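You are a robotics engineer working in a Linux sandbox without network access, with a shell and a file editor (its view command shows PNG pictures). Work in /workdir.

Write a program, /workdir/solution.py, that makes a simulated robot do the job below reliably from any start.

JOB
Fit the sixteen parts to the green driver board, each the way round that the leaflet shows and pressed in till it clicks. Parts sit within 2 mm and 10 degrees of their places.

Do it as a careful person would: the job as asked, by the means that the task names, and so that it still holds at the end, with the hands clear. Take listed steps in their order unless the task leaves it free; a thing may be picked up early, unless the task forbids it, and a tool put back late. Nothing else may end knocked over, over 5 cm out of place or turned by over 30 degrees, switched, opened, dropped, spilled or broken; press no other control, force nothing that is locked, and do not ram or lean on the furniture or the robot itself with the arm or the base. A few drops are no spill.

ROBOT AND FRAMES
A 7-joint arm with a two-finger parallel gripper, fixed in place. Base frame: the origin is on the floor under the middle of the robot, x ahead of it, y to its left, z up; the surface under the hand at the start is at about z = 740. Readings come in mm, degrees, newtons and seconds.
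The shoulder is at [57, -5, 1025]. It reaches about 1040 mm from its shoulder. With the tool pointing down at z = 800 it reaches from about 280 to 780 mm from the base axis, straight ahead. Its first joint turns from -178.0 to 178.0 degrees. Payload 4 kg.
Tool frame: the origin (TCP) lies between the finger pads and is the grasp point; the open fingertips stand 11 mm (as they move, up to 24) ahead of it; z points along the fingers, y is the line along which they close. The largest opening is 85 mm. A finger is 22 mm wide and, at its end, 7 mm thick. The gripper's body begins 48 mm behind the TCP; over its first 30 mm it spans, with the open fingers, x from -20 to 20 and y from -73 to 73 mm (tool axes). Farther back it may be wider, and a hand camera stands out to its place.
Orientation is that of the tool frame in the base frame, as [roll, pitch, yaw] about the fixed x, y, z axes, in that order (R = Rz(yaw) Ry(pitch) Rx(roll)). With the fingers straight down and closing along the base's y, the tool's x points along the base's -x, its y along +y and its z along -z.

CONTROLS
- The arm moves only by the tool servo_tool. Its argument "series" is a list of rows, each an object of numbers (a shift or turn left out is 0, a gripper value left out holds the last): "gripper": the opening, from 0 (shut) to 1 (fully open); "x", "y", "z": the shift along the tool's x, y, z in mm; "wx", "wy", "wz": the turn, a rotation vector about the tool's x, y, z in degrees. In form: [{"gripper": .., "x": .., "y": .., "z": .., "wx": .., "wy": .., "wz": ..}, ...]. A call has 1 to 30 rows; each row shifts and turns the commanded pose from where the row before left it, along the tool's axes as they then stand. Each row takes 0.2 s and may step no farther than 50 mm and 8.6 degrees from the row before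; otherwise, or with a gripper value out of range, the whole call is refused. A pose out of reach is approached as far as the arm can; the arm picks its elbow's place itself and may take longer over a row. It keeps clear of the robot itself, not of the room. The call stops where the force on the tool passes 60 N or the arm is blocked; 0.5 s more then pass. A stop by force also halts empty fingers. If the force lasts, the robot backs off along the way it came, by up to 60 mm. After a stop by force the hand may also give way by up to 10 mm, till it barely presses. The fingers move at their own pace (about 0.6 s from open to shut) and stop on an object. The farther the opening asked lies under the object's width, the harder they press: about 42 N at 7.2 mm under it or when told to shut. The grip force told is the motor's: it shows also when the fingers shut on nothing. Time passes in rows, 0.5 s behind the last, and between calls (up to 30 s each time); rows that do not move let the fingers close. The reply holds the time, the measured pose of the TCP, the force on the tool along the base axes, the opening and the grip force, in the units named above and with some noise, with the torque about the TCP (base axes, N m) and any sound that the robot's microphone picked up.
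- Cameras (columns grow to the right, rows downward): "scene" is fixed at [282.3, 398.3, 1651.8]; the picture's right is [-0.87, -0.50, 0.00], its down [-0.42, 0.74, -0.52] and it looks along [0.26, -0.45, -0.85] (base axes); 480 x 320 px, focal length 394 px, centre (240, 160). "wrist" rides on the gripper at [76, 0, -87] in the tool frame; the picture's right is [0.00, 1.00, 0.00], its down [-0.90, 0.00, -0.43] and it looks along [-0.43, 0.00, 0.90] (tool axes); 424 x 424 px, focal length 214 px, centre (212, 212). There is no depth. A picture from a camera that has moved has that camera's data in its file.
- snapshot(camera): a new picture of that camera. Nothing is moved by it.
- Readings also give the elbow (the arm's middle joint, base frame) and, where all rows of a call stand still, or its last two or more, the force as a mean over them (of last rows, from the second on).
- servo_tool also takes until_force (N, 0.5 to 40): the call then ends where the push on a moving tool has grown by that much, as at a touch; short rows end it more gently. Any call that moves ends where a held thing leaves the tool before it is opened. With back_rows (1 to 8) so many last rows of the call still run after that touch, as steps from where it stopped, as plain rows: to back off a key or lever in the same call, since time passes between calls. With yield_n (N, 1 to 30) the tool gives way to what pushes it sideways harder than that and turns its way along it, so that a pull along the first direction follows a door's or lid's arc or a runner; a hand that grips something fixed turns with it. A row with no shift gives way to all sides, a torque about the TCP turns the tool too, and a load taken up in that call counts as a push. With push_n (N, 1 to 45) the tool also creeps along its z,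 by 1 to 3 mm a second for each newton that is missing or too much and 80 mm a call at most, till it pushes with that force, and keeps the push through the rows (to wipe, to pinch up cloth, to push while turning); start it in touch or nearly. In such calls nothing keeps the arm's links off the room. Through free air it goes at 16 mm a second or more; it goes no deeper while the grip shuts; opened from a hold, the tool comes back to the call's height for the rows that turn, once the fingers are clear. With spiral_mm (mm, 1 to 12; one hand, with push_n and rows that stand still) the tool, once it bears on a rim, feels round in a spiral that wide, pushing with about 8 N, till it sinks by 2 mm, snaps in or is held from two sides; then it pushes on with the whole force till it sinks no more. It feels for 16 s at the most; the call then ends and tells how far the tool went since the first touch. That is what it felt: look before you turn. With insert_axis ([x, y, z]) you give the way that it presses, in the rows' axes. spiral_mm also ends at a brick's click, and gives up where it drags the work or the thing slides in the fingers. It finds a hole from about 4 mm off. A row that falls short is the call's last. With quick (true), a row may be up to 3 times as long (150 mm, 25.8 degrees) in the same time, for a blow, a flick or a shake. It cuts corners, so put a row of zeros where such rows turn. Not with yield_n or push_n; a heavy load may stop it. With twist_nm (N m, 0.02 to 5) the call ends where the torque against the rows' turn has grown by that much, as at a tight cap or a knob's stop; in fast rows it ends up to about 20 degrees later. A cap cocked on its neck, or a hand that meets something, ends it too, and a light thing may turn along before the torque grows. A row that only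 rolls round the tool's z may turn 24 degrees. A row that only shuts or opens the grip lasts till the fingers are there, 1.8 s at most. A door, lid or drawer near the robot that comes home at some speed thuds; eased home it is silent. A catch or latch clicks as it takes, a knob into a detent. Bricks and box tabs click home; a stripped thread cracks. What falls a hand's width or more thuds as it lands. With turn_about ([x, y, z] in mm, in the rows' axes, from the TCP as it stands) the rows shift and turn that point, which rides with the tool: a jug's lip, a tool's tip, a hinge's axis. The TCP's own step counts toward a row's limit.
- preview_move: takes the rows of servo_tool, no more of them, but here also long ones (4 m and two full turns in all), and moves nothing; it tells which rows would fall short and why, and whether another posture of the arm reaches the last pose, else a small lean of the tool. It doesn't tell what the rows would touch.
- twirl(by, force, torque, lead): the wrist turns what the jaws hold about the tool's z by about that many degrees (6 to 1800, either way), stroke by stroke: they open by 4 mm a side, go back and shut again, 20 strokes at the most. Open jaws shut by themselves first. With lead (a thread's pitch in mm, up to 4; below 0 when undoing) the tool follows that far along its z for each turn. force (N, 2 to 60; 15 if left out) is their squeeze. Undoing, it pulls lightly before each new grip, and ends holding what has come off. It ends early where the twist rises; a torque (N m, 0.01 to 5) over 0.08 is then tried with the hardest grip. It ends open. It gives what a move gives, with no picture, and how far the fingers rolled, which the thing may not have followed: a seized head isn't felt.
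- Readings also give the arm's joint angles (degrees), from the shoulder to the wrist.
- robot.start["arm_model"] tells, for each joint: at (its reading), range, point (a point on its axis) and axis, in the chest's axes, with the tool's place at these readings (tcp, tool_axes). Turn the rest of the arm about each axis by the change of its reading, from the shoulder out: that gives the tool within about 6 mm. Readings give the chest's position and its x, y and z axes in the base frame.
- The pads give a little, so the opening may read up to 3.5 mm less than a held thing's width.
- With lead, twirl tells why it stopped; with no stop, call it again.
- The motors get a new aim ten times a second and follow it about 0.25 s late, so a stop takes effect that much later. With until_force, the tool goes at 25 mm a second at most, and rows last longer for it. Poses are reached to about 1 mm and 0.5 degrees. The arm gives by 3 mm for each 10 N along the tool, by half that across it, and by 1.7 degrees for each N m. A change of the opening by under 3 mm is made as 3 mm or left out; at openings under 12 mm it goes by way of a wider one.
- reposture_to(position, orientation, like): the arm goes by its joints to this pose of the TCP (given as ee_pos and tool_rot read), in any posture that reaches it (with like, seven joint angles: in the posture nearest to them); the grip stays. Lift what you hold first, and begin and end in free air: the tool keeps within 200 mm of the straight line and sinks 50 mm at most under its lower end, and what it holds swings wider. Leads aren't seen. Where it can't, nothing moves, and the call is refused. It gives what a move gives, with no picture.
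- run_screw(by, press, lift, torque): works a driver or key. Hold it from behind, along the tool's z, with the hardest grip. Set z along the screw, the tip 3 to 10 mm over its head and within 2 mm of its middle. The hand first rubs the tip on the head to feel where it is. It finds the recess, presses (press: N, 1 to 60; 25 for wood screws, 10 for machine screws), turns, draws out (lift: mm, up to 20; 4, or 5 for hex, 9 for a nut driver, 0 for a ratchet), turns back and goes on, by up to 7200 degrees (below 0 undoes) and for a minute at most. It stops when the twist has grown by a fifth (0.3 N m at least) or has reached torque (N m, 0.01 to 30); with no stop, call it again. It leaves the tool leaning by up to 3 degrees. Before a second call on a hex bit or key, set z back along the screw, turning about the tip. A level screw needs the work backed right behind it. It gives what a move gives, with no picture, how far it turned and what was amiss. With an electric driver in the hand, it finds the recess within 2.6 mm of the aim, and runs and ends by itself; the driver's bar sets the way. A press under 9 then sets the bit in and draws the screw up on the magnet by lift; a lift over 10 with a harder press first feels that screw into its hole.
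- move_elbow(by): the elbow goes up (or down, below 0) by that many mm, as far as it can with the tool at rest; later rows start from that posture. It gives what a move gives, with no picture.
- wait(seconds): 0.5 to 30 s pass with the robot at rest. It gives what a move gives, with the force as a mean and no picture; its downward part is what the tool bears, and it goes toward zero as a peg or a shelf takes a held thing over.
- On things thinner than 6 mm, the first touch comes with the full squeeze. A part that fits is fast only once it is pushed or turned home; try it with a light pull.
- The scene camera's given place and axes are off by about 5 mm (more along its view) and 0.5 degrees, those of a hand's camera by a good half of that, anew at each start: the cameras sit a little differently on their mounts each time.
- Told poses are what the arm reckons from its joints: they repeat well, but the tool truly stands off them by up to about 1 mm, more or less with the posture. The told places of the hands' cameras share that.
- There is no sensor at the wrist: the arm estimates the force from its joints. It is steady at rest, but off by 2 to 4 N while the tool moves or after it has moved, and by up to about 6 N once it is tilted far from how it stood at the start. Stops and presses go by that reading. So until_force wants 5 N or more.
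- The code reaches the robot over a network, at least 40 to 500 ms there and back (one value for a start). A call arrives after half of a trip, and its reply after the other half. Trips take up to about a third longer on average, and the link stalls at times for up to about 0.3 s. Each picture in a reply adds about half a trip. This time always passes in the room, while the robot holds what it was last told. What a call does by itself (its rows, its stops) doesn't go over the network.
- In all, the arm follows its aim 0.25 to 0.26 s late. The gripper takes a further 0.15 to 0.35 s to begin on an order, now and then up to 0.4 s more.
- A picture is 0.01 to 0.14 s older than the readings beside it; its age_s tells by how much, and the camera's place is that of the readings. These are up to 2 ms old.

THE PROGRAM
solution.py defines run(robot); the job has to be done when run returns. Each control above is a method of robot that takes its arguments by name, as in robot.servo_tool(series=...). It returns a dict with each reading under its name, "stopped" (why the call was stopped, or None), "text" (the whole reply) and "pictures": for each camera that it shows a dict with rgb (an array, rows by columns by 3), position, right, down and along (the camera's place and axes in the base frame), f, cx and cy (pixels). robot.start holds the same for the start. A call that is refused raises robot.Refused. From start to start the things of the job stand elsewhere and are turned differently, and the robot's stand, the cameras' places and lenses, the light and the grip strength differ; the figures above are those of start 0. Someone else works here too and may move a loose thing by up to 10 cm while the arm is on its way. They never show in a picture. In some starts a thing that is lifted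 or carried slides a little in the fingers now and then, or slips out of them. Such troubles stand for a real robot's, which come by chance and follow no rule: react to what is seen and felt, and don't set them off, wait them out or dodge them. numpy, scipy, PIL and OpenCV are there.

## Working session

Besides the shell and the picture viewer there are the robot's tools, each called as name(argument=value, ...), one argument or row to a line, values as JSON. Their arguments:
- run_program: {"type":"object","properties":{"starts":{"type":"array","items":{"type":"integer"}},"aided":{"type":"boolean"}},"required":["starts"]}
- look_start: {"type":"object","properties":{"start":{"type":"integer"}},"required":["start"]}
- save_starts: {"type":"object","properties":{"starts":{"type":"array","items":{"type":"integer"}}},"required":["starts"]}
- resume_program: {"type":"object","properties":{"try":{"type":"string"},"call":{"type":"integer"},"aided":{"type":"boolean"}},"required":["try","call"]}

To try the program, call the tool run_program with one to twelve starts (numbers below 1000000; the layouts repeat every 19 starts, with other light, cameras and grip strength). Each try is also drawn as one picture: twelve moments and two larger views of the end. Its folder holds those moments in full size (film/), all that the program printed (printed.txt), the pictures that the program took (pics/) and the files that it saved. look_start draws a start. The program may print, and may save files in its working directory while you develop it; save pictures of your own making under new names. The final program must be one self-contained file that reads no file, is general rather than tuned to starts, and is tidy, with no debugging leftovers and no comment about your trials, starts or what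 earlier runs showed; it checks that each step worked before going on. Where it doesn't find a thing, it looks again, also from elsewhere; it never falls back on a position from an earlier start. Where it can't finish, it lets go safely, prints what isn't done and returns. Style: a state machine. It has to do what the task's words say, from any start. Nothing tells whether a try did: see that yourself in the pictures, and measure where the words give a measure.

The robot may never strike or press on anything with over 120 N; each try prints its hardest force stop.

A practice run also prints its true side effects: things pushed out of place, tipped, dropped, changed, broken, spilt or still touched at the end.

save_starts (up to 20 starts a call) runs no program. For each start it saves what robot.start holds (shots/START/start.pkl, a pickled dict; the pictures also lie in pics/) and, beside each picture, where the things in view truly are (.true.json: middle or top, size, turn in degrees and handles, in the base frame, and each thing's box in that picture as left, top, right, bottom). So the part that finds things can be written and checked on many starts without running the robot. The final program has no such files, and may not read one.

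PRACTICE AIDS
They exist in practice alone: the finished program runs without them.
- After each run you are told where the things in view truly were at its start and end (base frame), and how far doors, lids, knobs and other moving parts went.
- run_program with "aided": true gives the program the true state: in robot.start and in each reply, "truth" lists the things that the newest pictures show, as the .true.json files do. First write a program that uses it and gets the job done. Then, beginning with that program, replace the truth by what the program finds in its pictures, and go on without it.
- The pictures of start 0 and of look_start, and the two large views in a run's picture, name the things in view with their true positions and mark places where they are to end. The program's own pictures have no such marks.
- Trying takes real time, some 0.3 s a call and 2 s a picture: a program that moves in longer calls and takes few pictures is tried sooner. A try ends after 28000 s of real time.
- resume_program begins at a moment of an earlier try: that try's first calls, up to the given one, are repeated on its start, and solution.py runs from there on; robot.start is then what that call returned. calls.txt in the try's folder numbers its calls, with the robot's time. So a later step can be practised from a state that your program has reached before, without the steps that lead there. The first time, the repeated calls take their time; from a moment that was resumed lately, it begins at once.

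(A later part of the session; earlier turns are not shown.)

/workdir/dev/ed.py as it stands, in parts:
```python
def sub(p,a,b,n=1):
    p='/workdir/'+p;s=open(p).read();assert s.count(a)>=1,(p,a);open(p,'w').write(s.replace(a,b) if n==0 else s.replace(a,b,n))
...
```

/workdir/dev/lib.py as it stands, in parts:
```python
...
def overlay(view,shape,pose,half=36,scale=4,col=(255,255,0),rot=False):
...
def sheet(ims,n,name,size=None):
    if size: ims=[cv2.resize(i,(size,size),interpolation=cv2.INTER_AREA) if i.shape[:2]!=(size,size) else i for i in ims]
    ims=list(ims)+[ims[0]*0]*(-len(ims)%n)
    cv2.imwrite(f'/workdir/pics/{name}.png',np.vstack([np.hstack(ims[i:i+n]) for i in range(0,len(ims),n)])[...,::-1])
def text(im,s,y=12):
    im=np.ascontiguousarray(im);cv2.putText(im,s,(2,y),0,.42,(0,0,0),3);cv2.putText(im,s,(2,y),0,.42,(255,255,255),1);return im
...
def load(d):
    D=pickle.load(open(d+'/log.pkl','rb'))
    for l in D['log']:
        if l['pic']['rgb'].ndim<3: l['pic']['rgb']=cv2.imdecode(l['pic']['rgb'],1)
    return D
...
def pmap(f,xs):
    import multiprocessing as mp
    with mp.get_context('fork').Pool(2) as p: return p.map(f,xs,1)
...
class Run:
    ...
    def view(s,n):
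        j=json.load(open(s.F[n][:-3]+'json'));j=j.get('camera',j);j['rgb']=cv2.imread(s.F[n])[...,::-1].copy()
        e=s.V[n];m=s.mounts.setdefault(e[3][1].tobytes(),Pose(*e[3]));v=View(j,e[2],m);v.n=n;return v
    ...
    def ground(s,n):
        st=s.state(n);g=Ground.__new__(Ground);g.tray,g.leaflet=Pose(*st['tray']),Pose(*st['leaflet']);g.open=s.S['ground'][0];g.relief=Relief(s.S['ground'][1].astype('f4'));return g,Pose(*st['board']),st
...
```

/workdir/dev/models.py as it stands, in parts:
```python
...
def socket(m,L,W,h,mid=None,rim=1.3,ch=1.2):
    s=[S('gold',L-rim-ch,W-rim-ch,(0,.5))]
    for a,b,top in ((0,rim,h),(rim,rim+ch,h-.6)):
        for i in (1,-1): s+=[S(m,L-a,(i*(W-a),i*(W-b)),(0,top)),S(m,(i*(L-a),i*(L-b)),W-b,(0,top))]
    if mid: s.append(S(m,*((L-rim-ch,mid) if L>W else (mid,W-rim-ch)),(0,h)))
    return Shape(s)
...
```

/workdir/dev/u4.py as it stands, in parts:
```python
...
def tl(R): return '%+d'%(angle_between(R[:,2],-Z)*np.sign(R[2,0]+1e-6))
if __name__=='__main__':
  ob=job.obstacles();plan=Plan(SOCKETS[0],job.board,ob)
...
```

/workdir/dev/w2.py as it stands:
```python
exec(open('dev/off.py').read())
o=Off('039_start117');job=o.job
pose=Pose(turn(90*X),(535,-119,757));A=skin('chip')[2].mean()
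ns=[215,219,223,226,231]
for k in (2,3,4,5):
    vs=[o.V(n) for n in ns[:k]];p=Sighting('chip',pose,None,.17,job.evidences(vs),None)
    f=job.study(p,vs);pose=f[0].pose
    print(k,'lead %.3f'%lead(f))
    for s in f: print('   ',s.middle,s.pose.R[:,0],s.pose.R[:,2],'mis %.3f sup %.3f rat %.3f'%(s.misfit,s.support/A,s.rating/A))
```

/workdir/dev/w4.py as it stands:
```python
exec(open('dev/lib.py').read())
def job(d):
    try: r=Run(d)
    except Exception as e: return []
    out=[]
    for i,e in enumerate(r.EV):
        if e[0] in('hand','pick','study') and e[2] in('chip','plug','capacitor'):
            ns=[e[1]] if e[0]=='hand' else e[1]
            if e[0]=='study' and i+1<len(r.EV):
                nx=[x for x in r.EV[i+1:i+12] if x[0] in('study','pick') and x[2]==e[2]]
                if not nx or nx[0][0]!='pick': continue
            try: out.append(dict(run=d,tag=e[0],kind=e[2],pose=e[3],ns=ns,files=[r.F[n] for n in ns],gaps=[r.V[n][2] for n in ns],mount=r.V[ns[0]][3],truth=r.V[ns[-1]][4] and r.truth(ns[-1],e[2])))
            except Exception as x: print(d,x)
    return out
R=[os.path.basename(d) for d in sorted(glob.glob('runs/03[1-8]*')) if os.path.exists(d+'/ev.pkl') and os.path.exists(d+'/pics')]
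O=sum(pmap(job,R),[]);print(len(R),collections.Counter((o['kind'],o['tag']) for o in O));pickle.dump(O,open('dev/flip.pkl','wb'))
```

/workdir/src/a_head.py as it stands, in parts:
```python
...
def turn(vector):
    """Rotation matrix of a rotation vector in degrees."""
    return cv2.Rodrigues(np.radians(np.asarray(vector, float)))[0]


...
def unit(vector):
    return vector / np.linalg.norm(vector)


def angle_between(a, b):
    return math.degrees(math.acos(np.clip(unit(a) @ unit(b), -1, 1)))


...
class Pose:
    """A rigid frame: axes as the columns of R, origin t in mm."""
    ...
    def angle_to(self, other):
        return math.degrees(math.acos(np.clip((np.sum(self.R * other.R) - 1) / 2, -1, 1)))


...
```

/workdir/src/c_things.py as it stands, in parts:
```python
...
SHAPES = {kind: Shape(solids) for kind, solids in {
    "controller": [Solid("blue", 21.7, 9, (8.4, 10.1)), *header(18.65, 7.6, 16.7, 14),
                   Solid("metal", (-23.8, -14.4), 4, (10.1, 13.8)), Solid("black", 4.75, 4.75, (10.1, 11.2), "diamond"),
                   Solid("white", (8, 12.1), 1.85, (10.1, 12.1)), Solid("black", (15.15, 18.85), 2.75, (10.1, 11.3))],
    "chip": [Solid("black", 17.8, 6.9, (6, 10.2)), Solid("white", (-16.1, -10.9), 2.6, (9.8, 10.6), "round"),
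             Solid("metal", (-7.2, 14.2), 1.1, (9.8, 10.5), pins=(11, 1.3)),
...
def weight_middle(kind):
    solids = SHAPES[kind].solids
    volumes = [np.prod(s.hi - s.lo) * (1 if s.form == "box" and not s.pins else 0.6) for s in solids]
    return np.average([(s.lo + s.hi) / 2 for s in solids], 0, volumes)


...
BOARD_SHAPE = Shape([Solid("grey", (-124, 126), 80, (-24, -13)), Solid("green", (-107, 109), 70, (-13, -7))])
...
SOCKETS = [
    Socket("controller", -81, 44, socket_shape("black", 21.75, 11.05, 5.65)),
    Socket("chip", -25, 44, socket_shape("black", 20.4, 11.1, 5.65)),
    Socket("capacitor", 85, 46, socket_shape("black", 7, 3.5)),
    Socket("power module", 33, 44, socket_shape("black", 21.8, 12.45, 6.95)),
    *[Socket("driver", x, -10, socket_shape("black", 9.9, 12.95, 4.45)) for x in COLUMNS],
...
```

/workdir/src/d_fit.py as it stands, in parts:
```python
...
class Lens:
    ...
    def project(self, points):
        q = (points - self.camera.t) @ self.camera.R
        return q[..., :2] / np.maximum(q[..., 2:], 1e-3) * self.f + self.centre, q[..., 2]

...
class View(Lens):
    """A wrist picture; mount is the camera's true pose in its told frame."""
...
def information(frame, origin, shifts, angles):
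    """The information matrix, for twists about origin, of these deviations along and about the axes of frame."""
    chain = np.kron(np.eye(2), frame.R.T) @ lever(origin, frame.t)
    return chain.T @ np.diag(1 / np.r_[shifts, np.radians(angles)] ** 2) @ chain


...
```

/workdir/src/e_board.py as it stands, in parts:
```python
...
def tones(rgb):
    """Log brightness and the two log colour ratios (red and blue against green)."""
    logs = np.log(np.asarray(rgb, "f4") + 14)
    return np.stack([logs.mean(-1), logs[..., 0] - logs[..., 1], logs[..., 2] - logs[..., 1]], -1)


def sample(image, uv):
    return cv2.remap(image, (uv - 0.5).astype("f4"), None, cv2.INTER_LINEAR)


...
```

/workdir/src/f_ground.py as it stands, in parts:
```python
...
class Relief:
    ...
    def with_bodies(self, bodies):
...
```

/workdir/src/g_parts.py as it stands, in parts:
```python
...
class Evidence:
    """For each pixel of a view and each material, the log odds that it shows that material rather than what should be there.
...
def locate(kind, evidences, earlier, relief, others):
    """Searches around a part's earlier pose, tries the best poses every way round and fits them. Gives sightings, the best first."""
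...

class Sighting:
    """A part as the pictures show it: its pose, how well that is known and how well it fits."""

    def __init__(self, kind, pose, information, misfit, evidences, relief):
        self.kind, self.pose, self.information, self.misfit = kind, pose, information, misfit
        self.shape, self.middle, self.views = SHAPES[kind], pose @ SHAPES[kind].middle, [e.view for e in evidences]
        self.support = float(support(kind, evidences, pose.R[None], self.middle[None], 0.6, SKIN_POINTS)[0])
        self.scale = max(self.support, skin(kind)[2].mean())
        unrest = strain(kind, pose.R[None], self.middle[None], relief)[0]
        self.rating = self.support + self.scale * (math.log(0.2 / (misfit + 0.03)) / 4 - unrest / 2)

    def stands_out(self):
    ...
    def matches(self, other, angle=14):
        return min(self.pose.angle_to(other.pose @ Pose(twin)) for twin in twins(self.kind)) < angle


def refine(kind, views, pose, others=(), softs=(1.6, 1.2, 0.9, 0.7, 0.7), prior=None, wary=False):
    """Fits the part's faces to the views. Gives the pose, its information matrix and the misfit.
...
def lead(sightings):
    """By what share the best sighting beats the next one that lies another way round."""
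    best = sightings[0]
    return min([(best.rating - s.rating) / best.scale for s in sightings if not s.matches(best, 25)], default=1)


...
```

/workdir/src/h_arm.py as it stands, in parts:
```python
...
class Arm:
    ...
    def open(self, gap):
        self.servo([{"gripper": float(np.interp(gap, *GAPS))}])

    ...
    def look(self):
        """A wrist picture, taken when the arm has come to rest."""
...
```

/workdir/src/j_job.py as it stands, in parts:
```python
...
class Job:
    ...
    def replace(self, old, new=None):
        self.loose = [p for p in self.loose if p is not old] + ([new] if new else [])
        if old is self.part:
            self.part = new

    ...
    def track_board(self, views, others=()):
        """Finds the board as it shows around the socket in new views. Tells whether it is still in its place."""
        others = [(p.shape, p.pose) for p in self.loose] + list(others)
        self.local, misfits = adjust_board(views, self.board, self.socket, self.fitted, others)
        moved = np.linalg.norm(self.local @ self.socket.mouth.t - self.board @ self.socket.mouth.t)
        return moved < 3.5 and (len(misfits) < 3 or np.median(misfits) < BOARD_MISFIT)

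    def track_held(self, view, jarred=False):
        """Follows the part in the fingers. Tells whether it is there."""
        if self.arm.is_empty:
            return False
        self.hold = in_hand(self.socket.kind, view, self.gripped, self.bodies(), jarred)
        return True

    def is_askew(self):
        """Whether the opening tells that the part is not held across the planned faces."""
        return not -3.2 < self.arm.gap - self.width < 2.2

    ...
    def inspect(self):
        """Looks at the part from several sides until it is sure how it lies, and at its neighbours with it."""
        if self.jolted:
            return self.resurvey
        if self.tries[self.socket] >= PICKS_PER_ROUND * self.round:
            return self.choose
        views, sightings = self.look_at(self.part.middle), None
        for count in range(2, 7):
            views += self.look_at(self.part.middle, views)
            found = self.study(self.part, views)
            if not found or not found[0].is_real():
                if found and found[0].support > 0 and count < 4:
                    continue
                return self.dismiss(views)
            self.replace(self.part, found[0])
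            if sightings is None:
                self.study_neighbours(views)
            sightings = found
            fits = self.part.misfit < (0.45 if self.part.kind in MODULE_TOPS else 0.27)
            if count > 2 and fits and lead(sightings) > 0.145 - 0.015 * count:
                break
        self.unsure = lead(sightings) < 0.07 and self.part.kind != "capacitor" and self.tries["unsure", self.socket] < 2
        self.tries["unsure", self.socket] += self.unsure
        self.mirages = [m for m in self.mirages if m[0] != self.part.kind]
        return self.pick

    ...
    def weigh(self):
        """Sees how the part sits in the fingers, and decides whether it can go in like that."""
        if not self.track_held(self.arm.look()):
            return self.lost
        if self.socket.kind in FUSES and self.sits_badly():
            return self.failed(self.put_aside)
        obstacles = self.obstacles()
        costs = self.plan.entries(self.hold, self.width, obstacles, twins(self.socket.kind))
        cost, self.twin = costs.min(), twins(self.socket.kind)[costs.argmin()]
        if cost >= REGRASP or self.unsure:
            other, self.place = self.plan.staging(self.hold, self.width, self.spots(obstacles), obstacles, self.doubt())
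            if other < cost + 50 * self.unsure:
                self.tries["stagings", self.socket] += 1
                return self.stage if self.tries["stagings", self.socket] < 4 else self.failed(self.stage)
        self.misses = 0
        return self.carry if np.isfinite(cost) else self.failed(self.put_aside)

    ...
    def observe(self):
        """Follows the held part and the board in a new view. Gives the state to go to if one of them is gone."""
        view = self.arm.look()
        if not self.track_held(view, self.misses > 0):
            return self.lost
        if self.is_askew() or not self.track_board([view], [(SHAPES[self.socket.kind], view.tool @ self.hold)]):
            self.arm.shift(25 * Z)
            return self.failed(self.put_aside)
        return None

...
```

```bash
cd /workdir; grep -n "def sample" -A8 src/*.py; grep -n "def tones" -A8 src/*.py; cat > dev/w5.py <<'E'
exec(open('dev/lib.py').read())
O=pickle.load(open('dev/flip.pkl','rb'))
def views(o):
    m=Pose(*o['mount']);vs=[]
    for f,g in zip(o['files'],o['gaps']):
        j=json.load(open(f[:-3]+'json'));j['rgb']=cv2.imread(f)[...,::-1].copy();vs.append(View(j,g,m))
    return vs
DISC=np.array([(x,y,0) for x in np.linspace(-2,2,5) for y in np.linspace(-2,2,5) if x*x+y*y<5.1])
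def dot(view,pose):
    cos=unit(view.camera.t-pose@(0,0,10.4))@pose.R[:,2]
    if cos<.05: return None
    res=[];tone=tones(view.rgb)[...,0]
    for s in (-1,1):
        uv,d=view.project(pose@(DISC+(13.5*s,0,10.4)));ring,_=view.project(pose@np.array([(13.5*s+x,y,10.2) for x in (-2,0,2) for y in (-4.4,4.4)]))
        hid=(sample(np.minimum(view.fingers,999).astype('f4'),uv[None])[0]<d).mean()
        res+=[sample(tone,uv[None]).mean(),np.median(sample(tone,ring[None])),hid]
    return cos,d.mean(),*res
def top(view,pose):
    g=np.dstack(np.meshgrid(np.linspace(-20,20,160),np.linspace(9,-9,72),[10.4]));uv,_=view.project(pose@g.reshape(-1,3));return (255*(sample(view.rgb,uv.reshape(72,160,2))/255.)**.7).astype('u1')
if __name__=='__main__':
  rows=[]
  for o in O:
    if o['kind']!='chip': continue
    p=Pose(*o['pose'])
    for n,v in zip(o['ns'],views(o)):
        r=dot(v,p)
        if r: rows.append((o['run'],o['tag'],n,r,top(v,p)))
  pickle.dump(rows,open('dev/dots.pkl','wb'))
  for tag in('study','pick','hand'):
    for lo,hi in((.05,.2),(.2,.35),(.35,.5),(.5,.7),(.7,1)):
        R=np.array([r[3] for r in rows if r[1]==tag and lo<r[3][0]<=hi])
        if len(R):
            ok=(R[:,4]<.3)&(R[:,7]<.3);c=(R[:,2]-R[:,5])[ok];c2=(R[:,2]-R[:,3]-R[:,5]+R[:,6])[ok]
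            print(tag,lo,len(R),ok.sum(),np.percentile(c,[0,5,25,50,95]) if ok.any() else '',np.percentile(c2,[0,5,25,50,95]) if ok.any() else '')
  bad=sorted([r for r in rows if r[3][0]>.3],key=lambda r:r[3][2]-r[3][5])[:48]
  sheet([text(np.vstack([r[4][:14]*0,r[4]]),'%s %s%d %.1f %.2f'%(r[0].replace('_start','/'),r[1][0],r[2],r[3][0],r[3][2]-r[3][5]),10) for r in bad],8,'w5')
E
python3 dev/w5.py
```

```text
src/e_board.py:15:def sample(image, uv):
src/e_board.py-16-    return cv2.remap(image, (uv - 0.5).astype("f4"), None, cv2.INTER_LINEAR)
src/e_board.py-17-
src/e_board.py-18-
src/e_board.py-19-def from_above(views, z, test):
src/e_board.py-20-    """For each cell of the field at height z, the share of the views in which its colour passes the test."""
src/e_board.py-21-    votes = weights = 1e-3
src/e_board.py-22-    for view in views:
src/e_board.py-23-        uv, depth = view.project(np.dstack([FIELD, np.full(FIELD.shape[:2], z)]))
src/e_board.py:9:def tones(rgb):
src/e_board.py-10-    """Log brightness and the two log colour ratios (red and blue against green)."""
src/e_board.py-11-    logs = np.log(np.asarray(rgb, "f4") + 14)
src/e_board.py-12-    return np.stack([logs.mean(-1), logs[..., 0] - logs[..., 1], logs[..., 2] - logs[..., 1]], -1)
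src/e_board.py-13-
src/e_board.py-14-
src/e_board.py-15-def sample(image, uv):
src/e_board.py-16-    return cv2.remap(image, (uv - 0.5).astype("f4"), None, cv2.INTER_LINEAR)
src/e_board.py-17-
study 0.05 13 13 [-1.04 -0.85  0.16  0.53  0.92] [-0.78 -0.6   0.15  0.34  0.89]
study 0.2 12 12 [-1.   -0.89  0.48  0.68  0.97] [-0.91 -0.78  0.57  0.68  0.88]
study 0.35 23 23 [-1.17 -1.07  0.46  0.9   1.21] [-1.02 -0.95  0.65  0.92  1.07]
study 0.5 70 70 [-1.22  0.62  0.83  0.96  1.28] [-1.03  0.7   0.88  0.96  1.09]
study 0.7 117 117 [-1.15  0.42  0.67  0.82  1.25] [-0.97  0.42  0.75  0.93  1.05]
pick 0.05 2 2 [0.22 0.24 0.31 0.39 0.55] [0.53 0.53 0.55 0.57 0.61]
pick 0.2 3 3 [0.43 0.45 0.5  0.57 0.66] [0.58 0.6  0.65 0.72 0.81]
pick 0.35 3 3 [0.89 0.9  0.94 1.   1.08] [0.74 0.75 0.8  0.87 0.99]
pick 0.5 6 6 [0.43 0.47 0.59 0.67 0.77] [0.45 0.49 0.66 0.84 0.96]
pick 0.7 60 60 [-1.29  0.52  0.72  0.87  1.12] [-1.12  0.7   0.82  0.92  1.11]
hand 0.05 7 7 [0.13 0.26 0.62 0.73 1.  ] [0.58 0.59 0.63 0.68 0.83]
hand 0.2 10 10 [0.27 0.38 0.57 0.77 1.08] [0.41 0.41 0.51 0.73 0.92]
hand 0.35 13 13 [-0.78 -0.74  0.33  0.52  0.94] [-0.31 -0.27  0.57  0.78  0.93]
hand 0.5 6 6 [0.25 0.33 0.63 0.88 1.04] [0.33 0.43 0.75 0.81 0.86]
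hand 0.7 153 153 [-1.01  0.39  0.71  0.84  1.23] [-1.    0.62  0.76  0.85  1.06]
```

View /workdir/pics/w5.png

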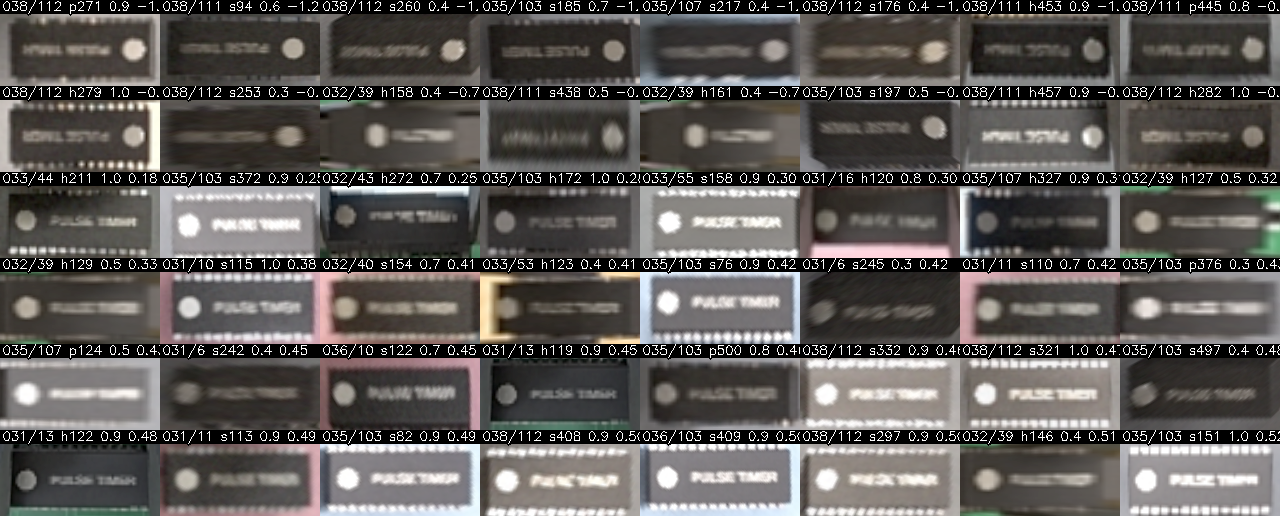

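```bash
cd /workdir; cat > dev/w6.py <<'E'
__name__='x';exec(open('dev/w5.py').read())
def one(o):
    k=o['kind'];p=Pose(*o['pose']);vs=views(o);core=weight_middle(k)*(1,1,0)
    q=p@Pose(turn(180*Z),core)@Pose(t=-core)
    r=[]
    for h in (p,q):
        prior=(h,information(h,h.t,(.7,.7,.7),(2,2,6)))
        r.append(refine(k,vs,h,(),(1.2,.8,.7),prior))
    return o['run'],o['tag'],k,o['ns'],r[0][2],r[1][2],angle_between(p.R[:,2],Z),np.array([overlay(vs[-1],SHAPES[k],p,30,3,col=(255,255,0)),overlay(vs[-1],SHAPES[k],Pose(p.R,p.t),30,3)])[0]
S=[o for o in O if o['kind']!='chip']
R=pmap(one,S);pickle.dump(R,open('dev/flip2.pkl','wb'))
for k in('plug','capacitor'):
    for tag in('study','pick','hand'):
        x=np.array([r[5]/r[4] for r in R if r[1:3]==(tag,k)]);print(k,tag,len(x),np.percentile(x,[0,1,5,25,50,95]))
ims=[]
for k in('plug','capacitor'):
    for r in sorted([r for r in R if r[2]==k],key=lambda r:r[5]/r[4])[:16]: ims.append(text(r[7],'%s %s%d %.2f'%(r[0].replace('_start','/'),r[1][0],r[3][-1],r[5]/r[4])))
sheet(ims,8,'w6')
E
time python3 dev/w6.py
```

```text
Traceback (most recent call last):
  File "/workdir/dev/w6.py", line 11, in <module>
    R=pmap(one,S);pickle.dump(R,open('dev/flip2.pkl','wb'))
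  File "<string>", line 38, in pmap
_pickle.PicklingError: Can't pickle <function one at 0x7f8f32c93880>: import of module 'x' failed

real	0m0.422s
user	0m0.365s
sys	0m0.060s
```

View /workdir/pics/w6.png

```text
The path /workdir/pics/w6.png does not exist. Please provide a valid path.
```

```bash
cd /workdir; sed -i "1s/.*/__name__='x';exec(open('dev\/w5.py').read());__name__='__main__'/" dev/w6.py; time python3 dev/w6.py
```

```text
plug study 179 [0.91 1.04 1.12 1.29 1.45 3.11]
plug pick 179 [0.83 0.95 1.03 1.16 1.32 2.31]
plug hand 489 [0.69 0.85 0.94 1.06 1.16 2.02]
capacitor study 86 [0.87 0.92 0.98 1.14 1.32 2.06]
capacitor pick 86 [0.77 0.79 0.95 1.12 1.3  2.17]
capacitor hand 336 [0.8  0.85 0.94 1.08 1.16 2.27]
real	0m28.651s
user	0m47.694s
sys	0m5.263s
```

View /workdir/pics/w6.png

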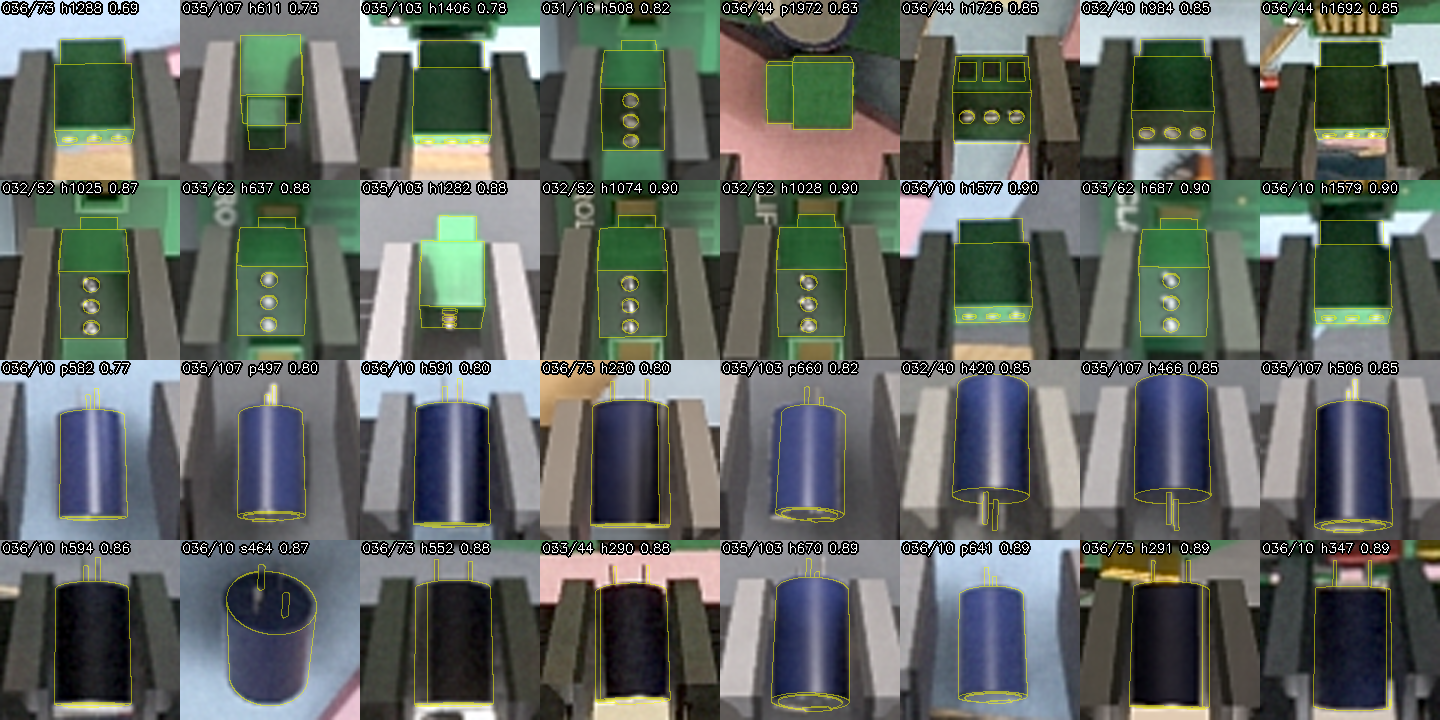

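```bash
cd /workdir; cat > dev/w7.py <<'E'
__name__='x';exec(open('dev/w5.py').read());__name__='__main__'
RUNS={}
def one(o):
    k=o['kind'];p=Pose(*o['pose']);vs=views(o);core=weight_middle(k)*(1,1,0)
    if o['run'] not in RUNS: RUNS.clear();RUNS[o['run']]=Run(o['run'])
    r=RUNS[o['run']];g,b,st=r.ground(o['ns'][-1]);bodies=[(s.shape,b@s.mouth) for s in SOCKETS]
    ev=[Evidence(v,g,b,bodies) for v in vs];out=[]
    for a in ((0,180) if k=='plug' else (0,180,150,210)):
        h=p@Pose(turn(a*Z),core)@Pose(t=-core)
        s=Sighting(k,*refine(k,vs,h,(),(1.4,1,.8,.7,.7)),ev,None)
        if a==0 or s.pose.angle_to(p)>120: out.append(s)
    m=min([(out[0].rating-s.rating)/out[0].scale for s in out[1:]],default=1)
    return o['run'],k,o['ns'],m,angle_between(p.R[:,2],Z),np.hstack([overlay(vs[i%len(vs)],SHAPES[k],p,30,2,col=(255,255,0)) for i in range(6)])
S=[o for o in O if o['kind']!='chip' and o['tag']=='study']
R=pmap(one,S);pickle.dump(R,open('dev/flip3.pkl','wb'))
ims=[]
for k in('plug','capacitor'):
    x=np.array([r[3] for r in R if r[1]==k]);print(k,len(x),np.percentile(x,[0,1,5,10,25,50,95]))
    for r in sorted([r for r in R if r[1]==k],key=lambda r:r[3])[:8]: ims.append(text(r[5],'%s %d %.2f'%(r[0].replace('_start','/'),r[2][-1],r[3])))
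sheet(ims,2,'w7')
E
time python3 dev/w7.py
```

```text
plug 179 [0.08 0.08 0.11 0.13 0.16 0.21 0.36]
capacitor 86 [0.03 0.05 0.14 0.16 0.19 0.27 0.5 ]
real	1m32.503s
user	2m56.232s
sys	0m6.579s
```

View /workdir/pics/w7.png

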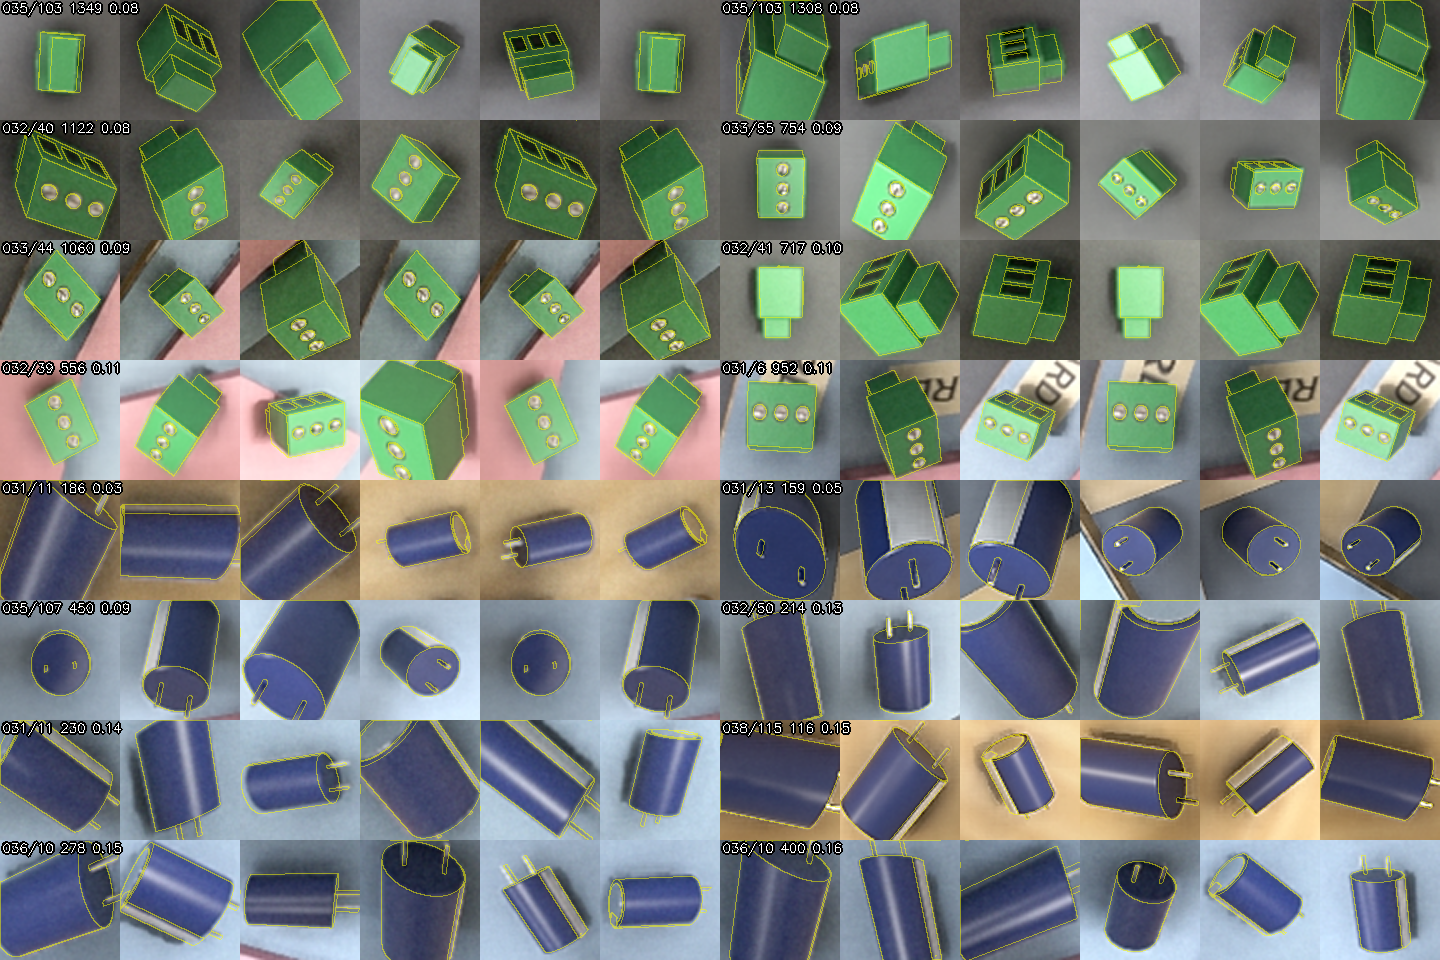

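```bash
cd /workdir; python3 - <<'E'
exec(open('dev/ed.py').read())
sub('src/g_parts.py','''class Sighting:
    """A part as''','''DOT = np.array([(x - 13.5, y, 10.4) for x in range(-2, 3) for y in range(-2, 3) if x * x + y * y < 6])
BESIDE_DOT = np.array([(x - 13.5, y, 10.2) for x in (-2, 0, 2) for y in (-4.4, 4.4)])


def dot_contrast(views, pose):
    """How clearly a chip's white dot shows: about 1 at the end where this pose has it, -1 at the other end and 0 if it is unseen."""
    total = weights = 0
    for view in views:
        ends = np.array([pose @ (np.vstack([DOT, BESIDE_DOT]) * (side, 1, 1)) for side in (1, -1)])
        brightness = tones(sample(view.rgb, view.project(ends)[0]))[..., 0]
        near, far = brightness[:, :len(DOT)].mean(1) - np.median(brightness[:, len(DOT):], 1)
        weight = np.clip(unit(view.camera.t - ends.mean((0, 1))) @ pose.R[:, 2] - 0.1, 0, 0.4)
        total, weights = total + weight * (near - far), weights + weight
    return float(total / max(weights, 0.15))


class Sighting:
    """A part as''')
sub('src/g_parts.py','''        self.rating = self.support + self.scale * (math.log(0.2 / (misfit + 0.03)) / 4 - unrest / 2)
''','''        self.dot = dot_contrast(self.views, pose) if kind == "chip" else 0
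        self.rating = self.support + self.scale * (math.log(0.2 / (misfit + 0.03)) / 4 - unrest / 2 + self.dot / 4)
''')
sub('src/g_parts.py','''    """By what share the best sighting beats the next one that lies another way round."""
    best = sightings[0]
    return min([(best.rating - s.rating) / best.scale for s in sightings if not s.matches(best, 25)], default=1)
''','''    """By what share the best sighting beats the next one that lies another way round. For a chip, only its dot can tell."""
    best = sightings[0]
    shares = [(best.rating - s.rating) / best.scale for s in sightings if not s.matches(best, 25)]
    return min([*shares, best.dot / 4 if best.kind == "chip" else 1])
''')
sub('src/j_job.py','''        self.tries["unsure", self.socket] += self.unsure
''','')
sub('src/j_job.py','''                self.tries["stagings", self.socket] += 1
''','''                self.tries["unsure", self.socket] += other >= cost
                self.tries["stagings", self.socket] += 1
''')
sub('src/j_job.py','''        """Follows the held part and the board in a new view. Gives the state to go to if one of them is gone."""
        view = self.arm.look()
        if not self.track_held(view, self.misses > 0):
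            return self.lost
        if self.is_askew() or not self.track_board([view], [(SHAPES[self.socket.kind], view.tool @ self.hold)]):
''','''        """Follows the held part and the board in a new view. Gives the state to go to if one of them is not as it should be."""
        view, kind = self.arm.look(), self.socket.kind
        if not self.track_held(view, self.misses > 0):
            return self.lost
        backwards = kind == "chip" and dot_contrast([view], view.tool @ self.hold) < -0.3
        if backwards or self.is_askew() or not self.track_board([view], [(SHAPES[kind], view.tool @ self.hold)]):
''')
E
python3 dev/w2.py; cat > dev/w8.py <<'E'
__name__='x';exec(open('dev/w5.py').read());__name__='__main__'
RUNS={}
def one(o):
    k=o['kind'];p=Pose(*o['pose']);vs=views(o)
    if o['tag']!='study': return o['run'],o['tag'],o['ns'][-1],dot_contrast(vs,p)
    if o['run'] not in RUNS: RUNS.clear();RUNS[o['run']]=Run(o['run'])
    r=RUNS[o['run']];g,b,st=r.ground(o['ns'][-1]);bodies=[(s.shape,b@s.mouth) for s in SOCKETS]
    ev=[Evidence(v,g,b,bodies) for v in vs]
    f=locate(k,ev,p,g.relief.with_bodies([(BOARD_SHAPE,b)]+bodies),bodies)
    return o['run'],o['tag'],o['ns'][-1],dot_contrast(vs,p),f[0].dot,lead(f),f[0].pose.angle_to(p),angle_between(p.R[:,2],Z),angle_between(f[0].pose.R[:,2],Z),len(vs),f[0].misfit
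R=pmap(one,[o for o in O if o['kind']=='chip']);pickle.dump(R,open('dev/flip4.pkl','wb'))
for r in R:
    if r[1]=='study' and (r[6]>10 or r[5]<.12): print(r[0],r[2],np.array(r[3:]))
    if r[1]!='study' and r[3]<-.1: print('   ',r)
print(np.percentile([r[5] for r in R if r[1]=='study' and r[8]<150],[0,5,10,25,50,90]))
E
time python3 dev/w8.py
```

```text
2 lead 0.000
    [ 540.57 -104.3   759.87] [-0.98  0.09  0.16] [ 0.06  0.98 -0.18] mis 0.466 sup 0.842 rat 0.563
    [ 538.83 -102.34  757.09] [ 0.96 -0.26  0.12] [ 0.29  0.86 -0.43] mis 0.610 sup 0.894 rat 0.536
    [ 540.8  -103.64  759.19] [ 0.98 -0.12 -0.15] [ 0.09  0.98 -0.16] mis 0.493 sup 0.775 rat 0.487
3 lead 0.184
    [ 540.32 -101.44  757.12] [ 0.97 -0.25 -0.  ] [0.25 0.97 0.  ] mis 0.311 sup 0.683 rat 0.733
    [ 540.31 -101.44  757.19] [-0.97  0.25  0.01] [0.25 0.97 0.01] mis 0.328 sup 0.649 rat 0.324
    [ 540.58 -100.65  756.72] [-0.97  0.24  0.01] [ 0.21  0.9  -0.39] mis 0.686 sup 0.539 rat 0.163
4 lead 0.168
    [ 540.34 -101.43  757.36] [ 0.97 -0.25 -0.01] [0.25 0.97 0.01] mis 0.301 sup 0.706 rat 0.748
    [ 540.32 -101.43  757.36] [-0.97  0.25  0.01] [0.25 0.97 0.01] mis 0.323 sup 0.795 rat 0.489
    [541.93 -96.02 756.89] [-0.97  0.24  0.01] [-0.24 -0.97 -0.02] mis 0.509 sup 0.373 rat 0.103
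5 lead 0.162
    [ 540.31 -101.41  757.51] [ 0.97 -0.25 -0.01] [0.25 0.97 0.01] mis 0.368 sup 0.432 rat 0.422
    [ 540.29 -101.41  757.51] [-0.97  0.25  0.01] [0.25 0.97 0.01] mis 0.386 sup 0.521 rat 0.180
    [541.76 -96.   757.22] [-0.97  0.25  0.01] [-0.25 -0.97 -0.02] mis 0.544 sup 0.137 rat -0.160
031_start6 202 [  0.     0.     0.   179.98 179.44 179.45   6.     0.25]
    ('032_start39', 'hand', 158, -0.3170754909515381)
    ('032_start39', 'hand', 161, -0.24409723281860352)
032_start41 127 [  0.     0.     0.     0.06 179.44 179.42   6.     0.14]
033_start44 121 [  0.     0.     0.     0.06 179.68 179.72   6.     0.24]
033_start44 163 [  0.     0.     0.     0.22 175.06 175.28   6.     0.27]
035_start103 201 [ -0.68   0.64   0.16 179.67  90.27  89.99   5.     0.32]
035_start103 248 [  0.     0.     0.     2.01 178.02 178.52   6.     0.23]
035_start103 282 [  0.     0.     0.     0.32 173.61 173.9    6.     0.26]
035_start103 408 [ -0.42   0.51   0.13 178.6   89.37  89.41   3.     0.41]
035_start103 459 [  0.     0.     0.     0.19 176.77 176.93   6.     0.39]
035_start107 220 [ -0.96   0.96   0.24 179.96  89.96  89.99   5.     0.28]
035_start107 260 [  0.     0.     0.     1.14 176.07 174.93   5.     0.21]
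036_start44 214 [  0.     0.     0.     0.12 179.31 179.42   6.     0.33]
036_start44 243 [  0.     0.     0.     0.   179.23 179.23   6.     0.18]
036_start44 272 [  0.     0.     0.     3.59 179.73 176.3    3.     0.22]
036_start44 296 [  0.     0.     0.   180.   179.03 179.12   6.     0.22]
036_start44 322 [  0.     0.     0.     0.42 179.27 179.45   6.     0.2 ]
036_start44 373 [  0.     0.     0.     0.16 179.88 179.74   6.     0.18]
036_start44 399 [  0.     0.     0.     0.78 179.22 178.49   6.     0.22]
036_start73 1756 [  0.     0.     0.   179.96 177.67 172.48   6.     0.26]
036_start73 1816 [  0.     0.     0.   180.   176.84 176.71   6.     0.2 ]
036_start73 1860 [  0.     0.     0.     0.04 179.19 179.21   6.     0.24]
038_start111 110 [ -1.04   1.09   0.27 179.84  90.76  90.81   4.     0.28]
038_start111 148 [  0.     0.     0.     0.81 177.47 176.66   5.     0.2 ]
038_start111 186 [  0.     0.     0.     0.09 178.13 178.22   5.     0.2 ]
038_start111 230 [  0.     0.     0.   179.99 179.26 179.15   6.     0.23]
038_start111 271 [  0.     0.     0.     0.35 176.5  176.15   6.     0.2 ]
038_start111 327 [  0.     0.     0.     0.02 179.55 179.53   6.     0.22]
038_start111 366 [  0.     0.     0.     0.05 178.33 178.38   6.     0.18]
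038_start111 441 [ -0.77   0.77   0.19 179.99  90.39  90.39   6.     0.38]
    ('038_start111', 'pick', 445, -1.0492794513702393)
    ('038_start111', 'hand', 453, -0.9890046119689941)
    ('038_start111', 'hand', 457, -0.8165924549102783)
038_start112 180 [ -0.89   0.9    0.22 179.8   89.94  89.75   6.     0.32]
038_start112 227 [  0.     0.     0.     0.05 177.95 177.9    6.     0.24]
038_start112 268 [ -0.89   0.9    0.22 179.84  90.17  90.18   6.     0.39]
    ('038_start112', 'pick', 271, -1.1059002876281738)
    ('038_start112', 'hand', 279, -0.7122135162353516)
    ('038_start112', 'hand', 282, -0.698289394378662)
[0.13 0.16 0.17 0.2  0.23 0.25]
real	1m16.290s
user	2m27.575s
sys	0m3.292s
```

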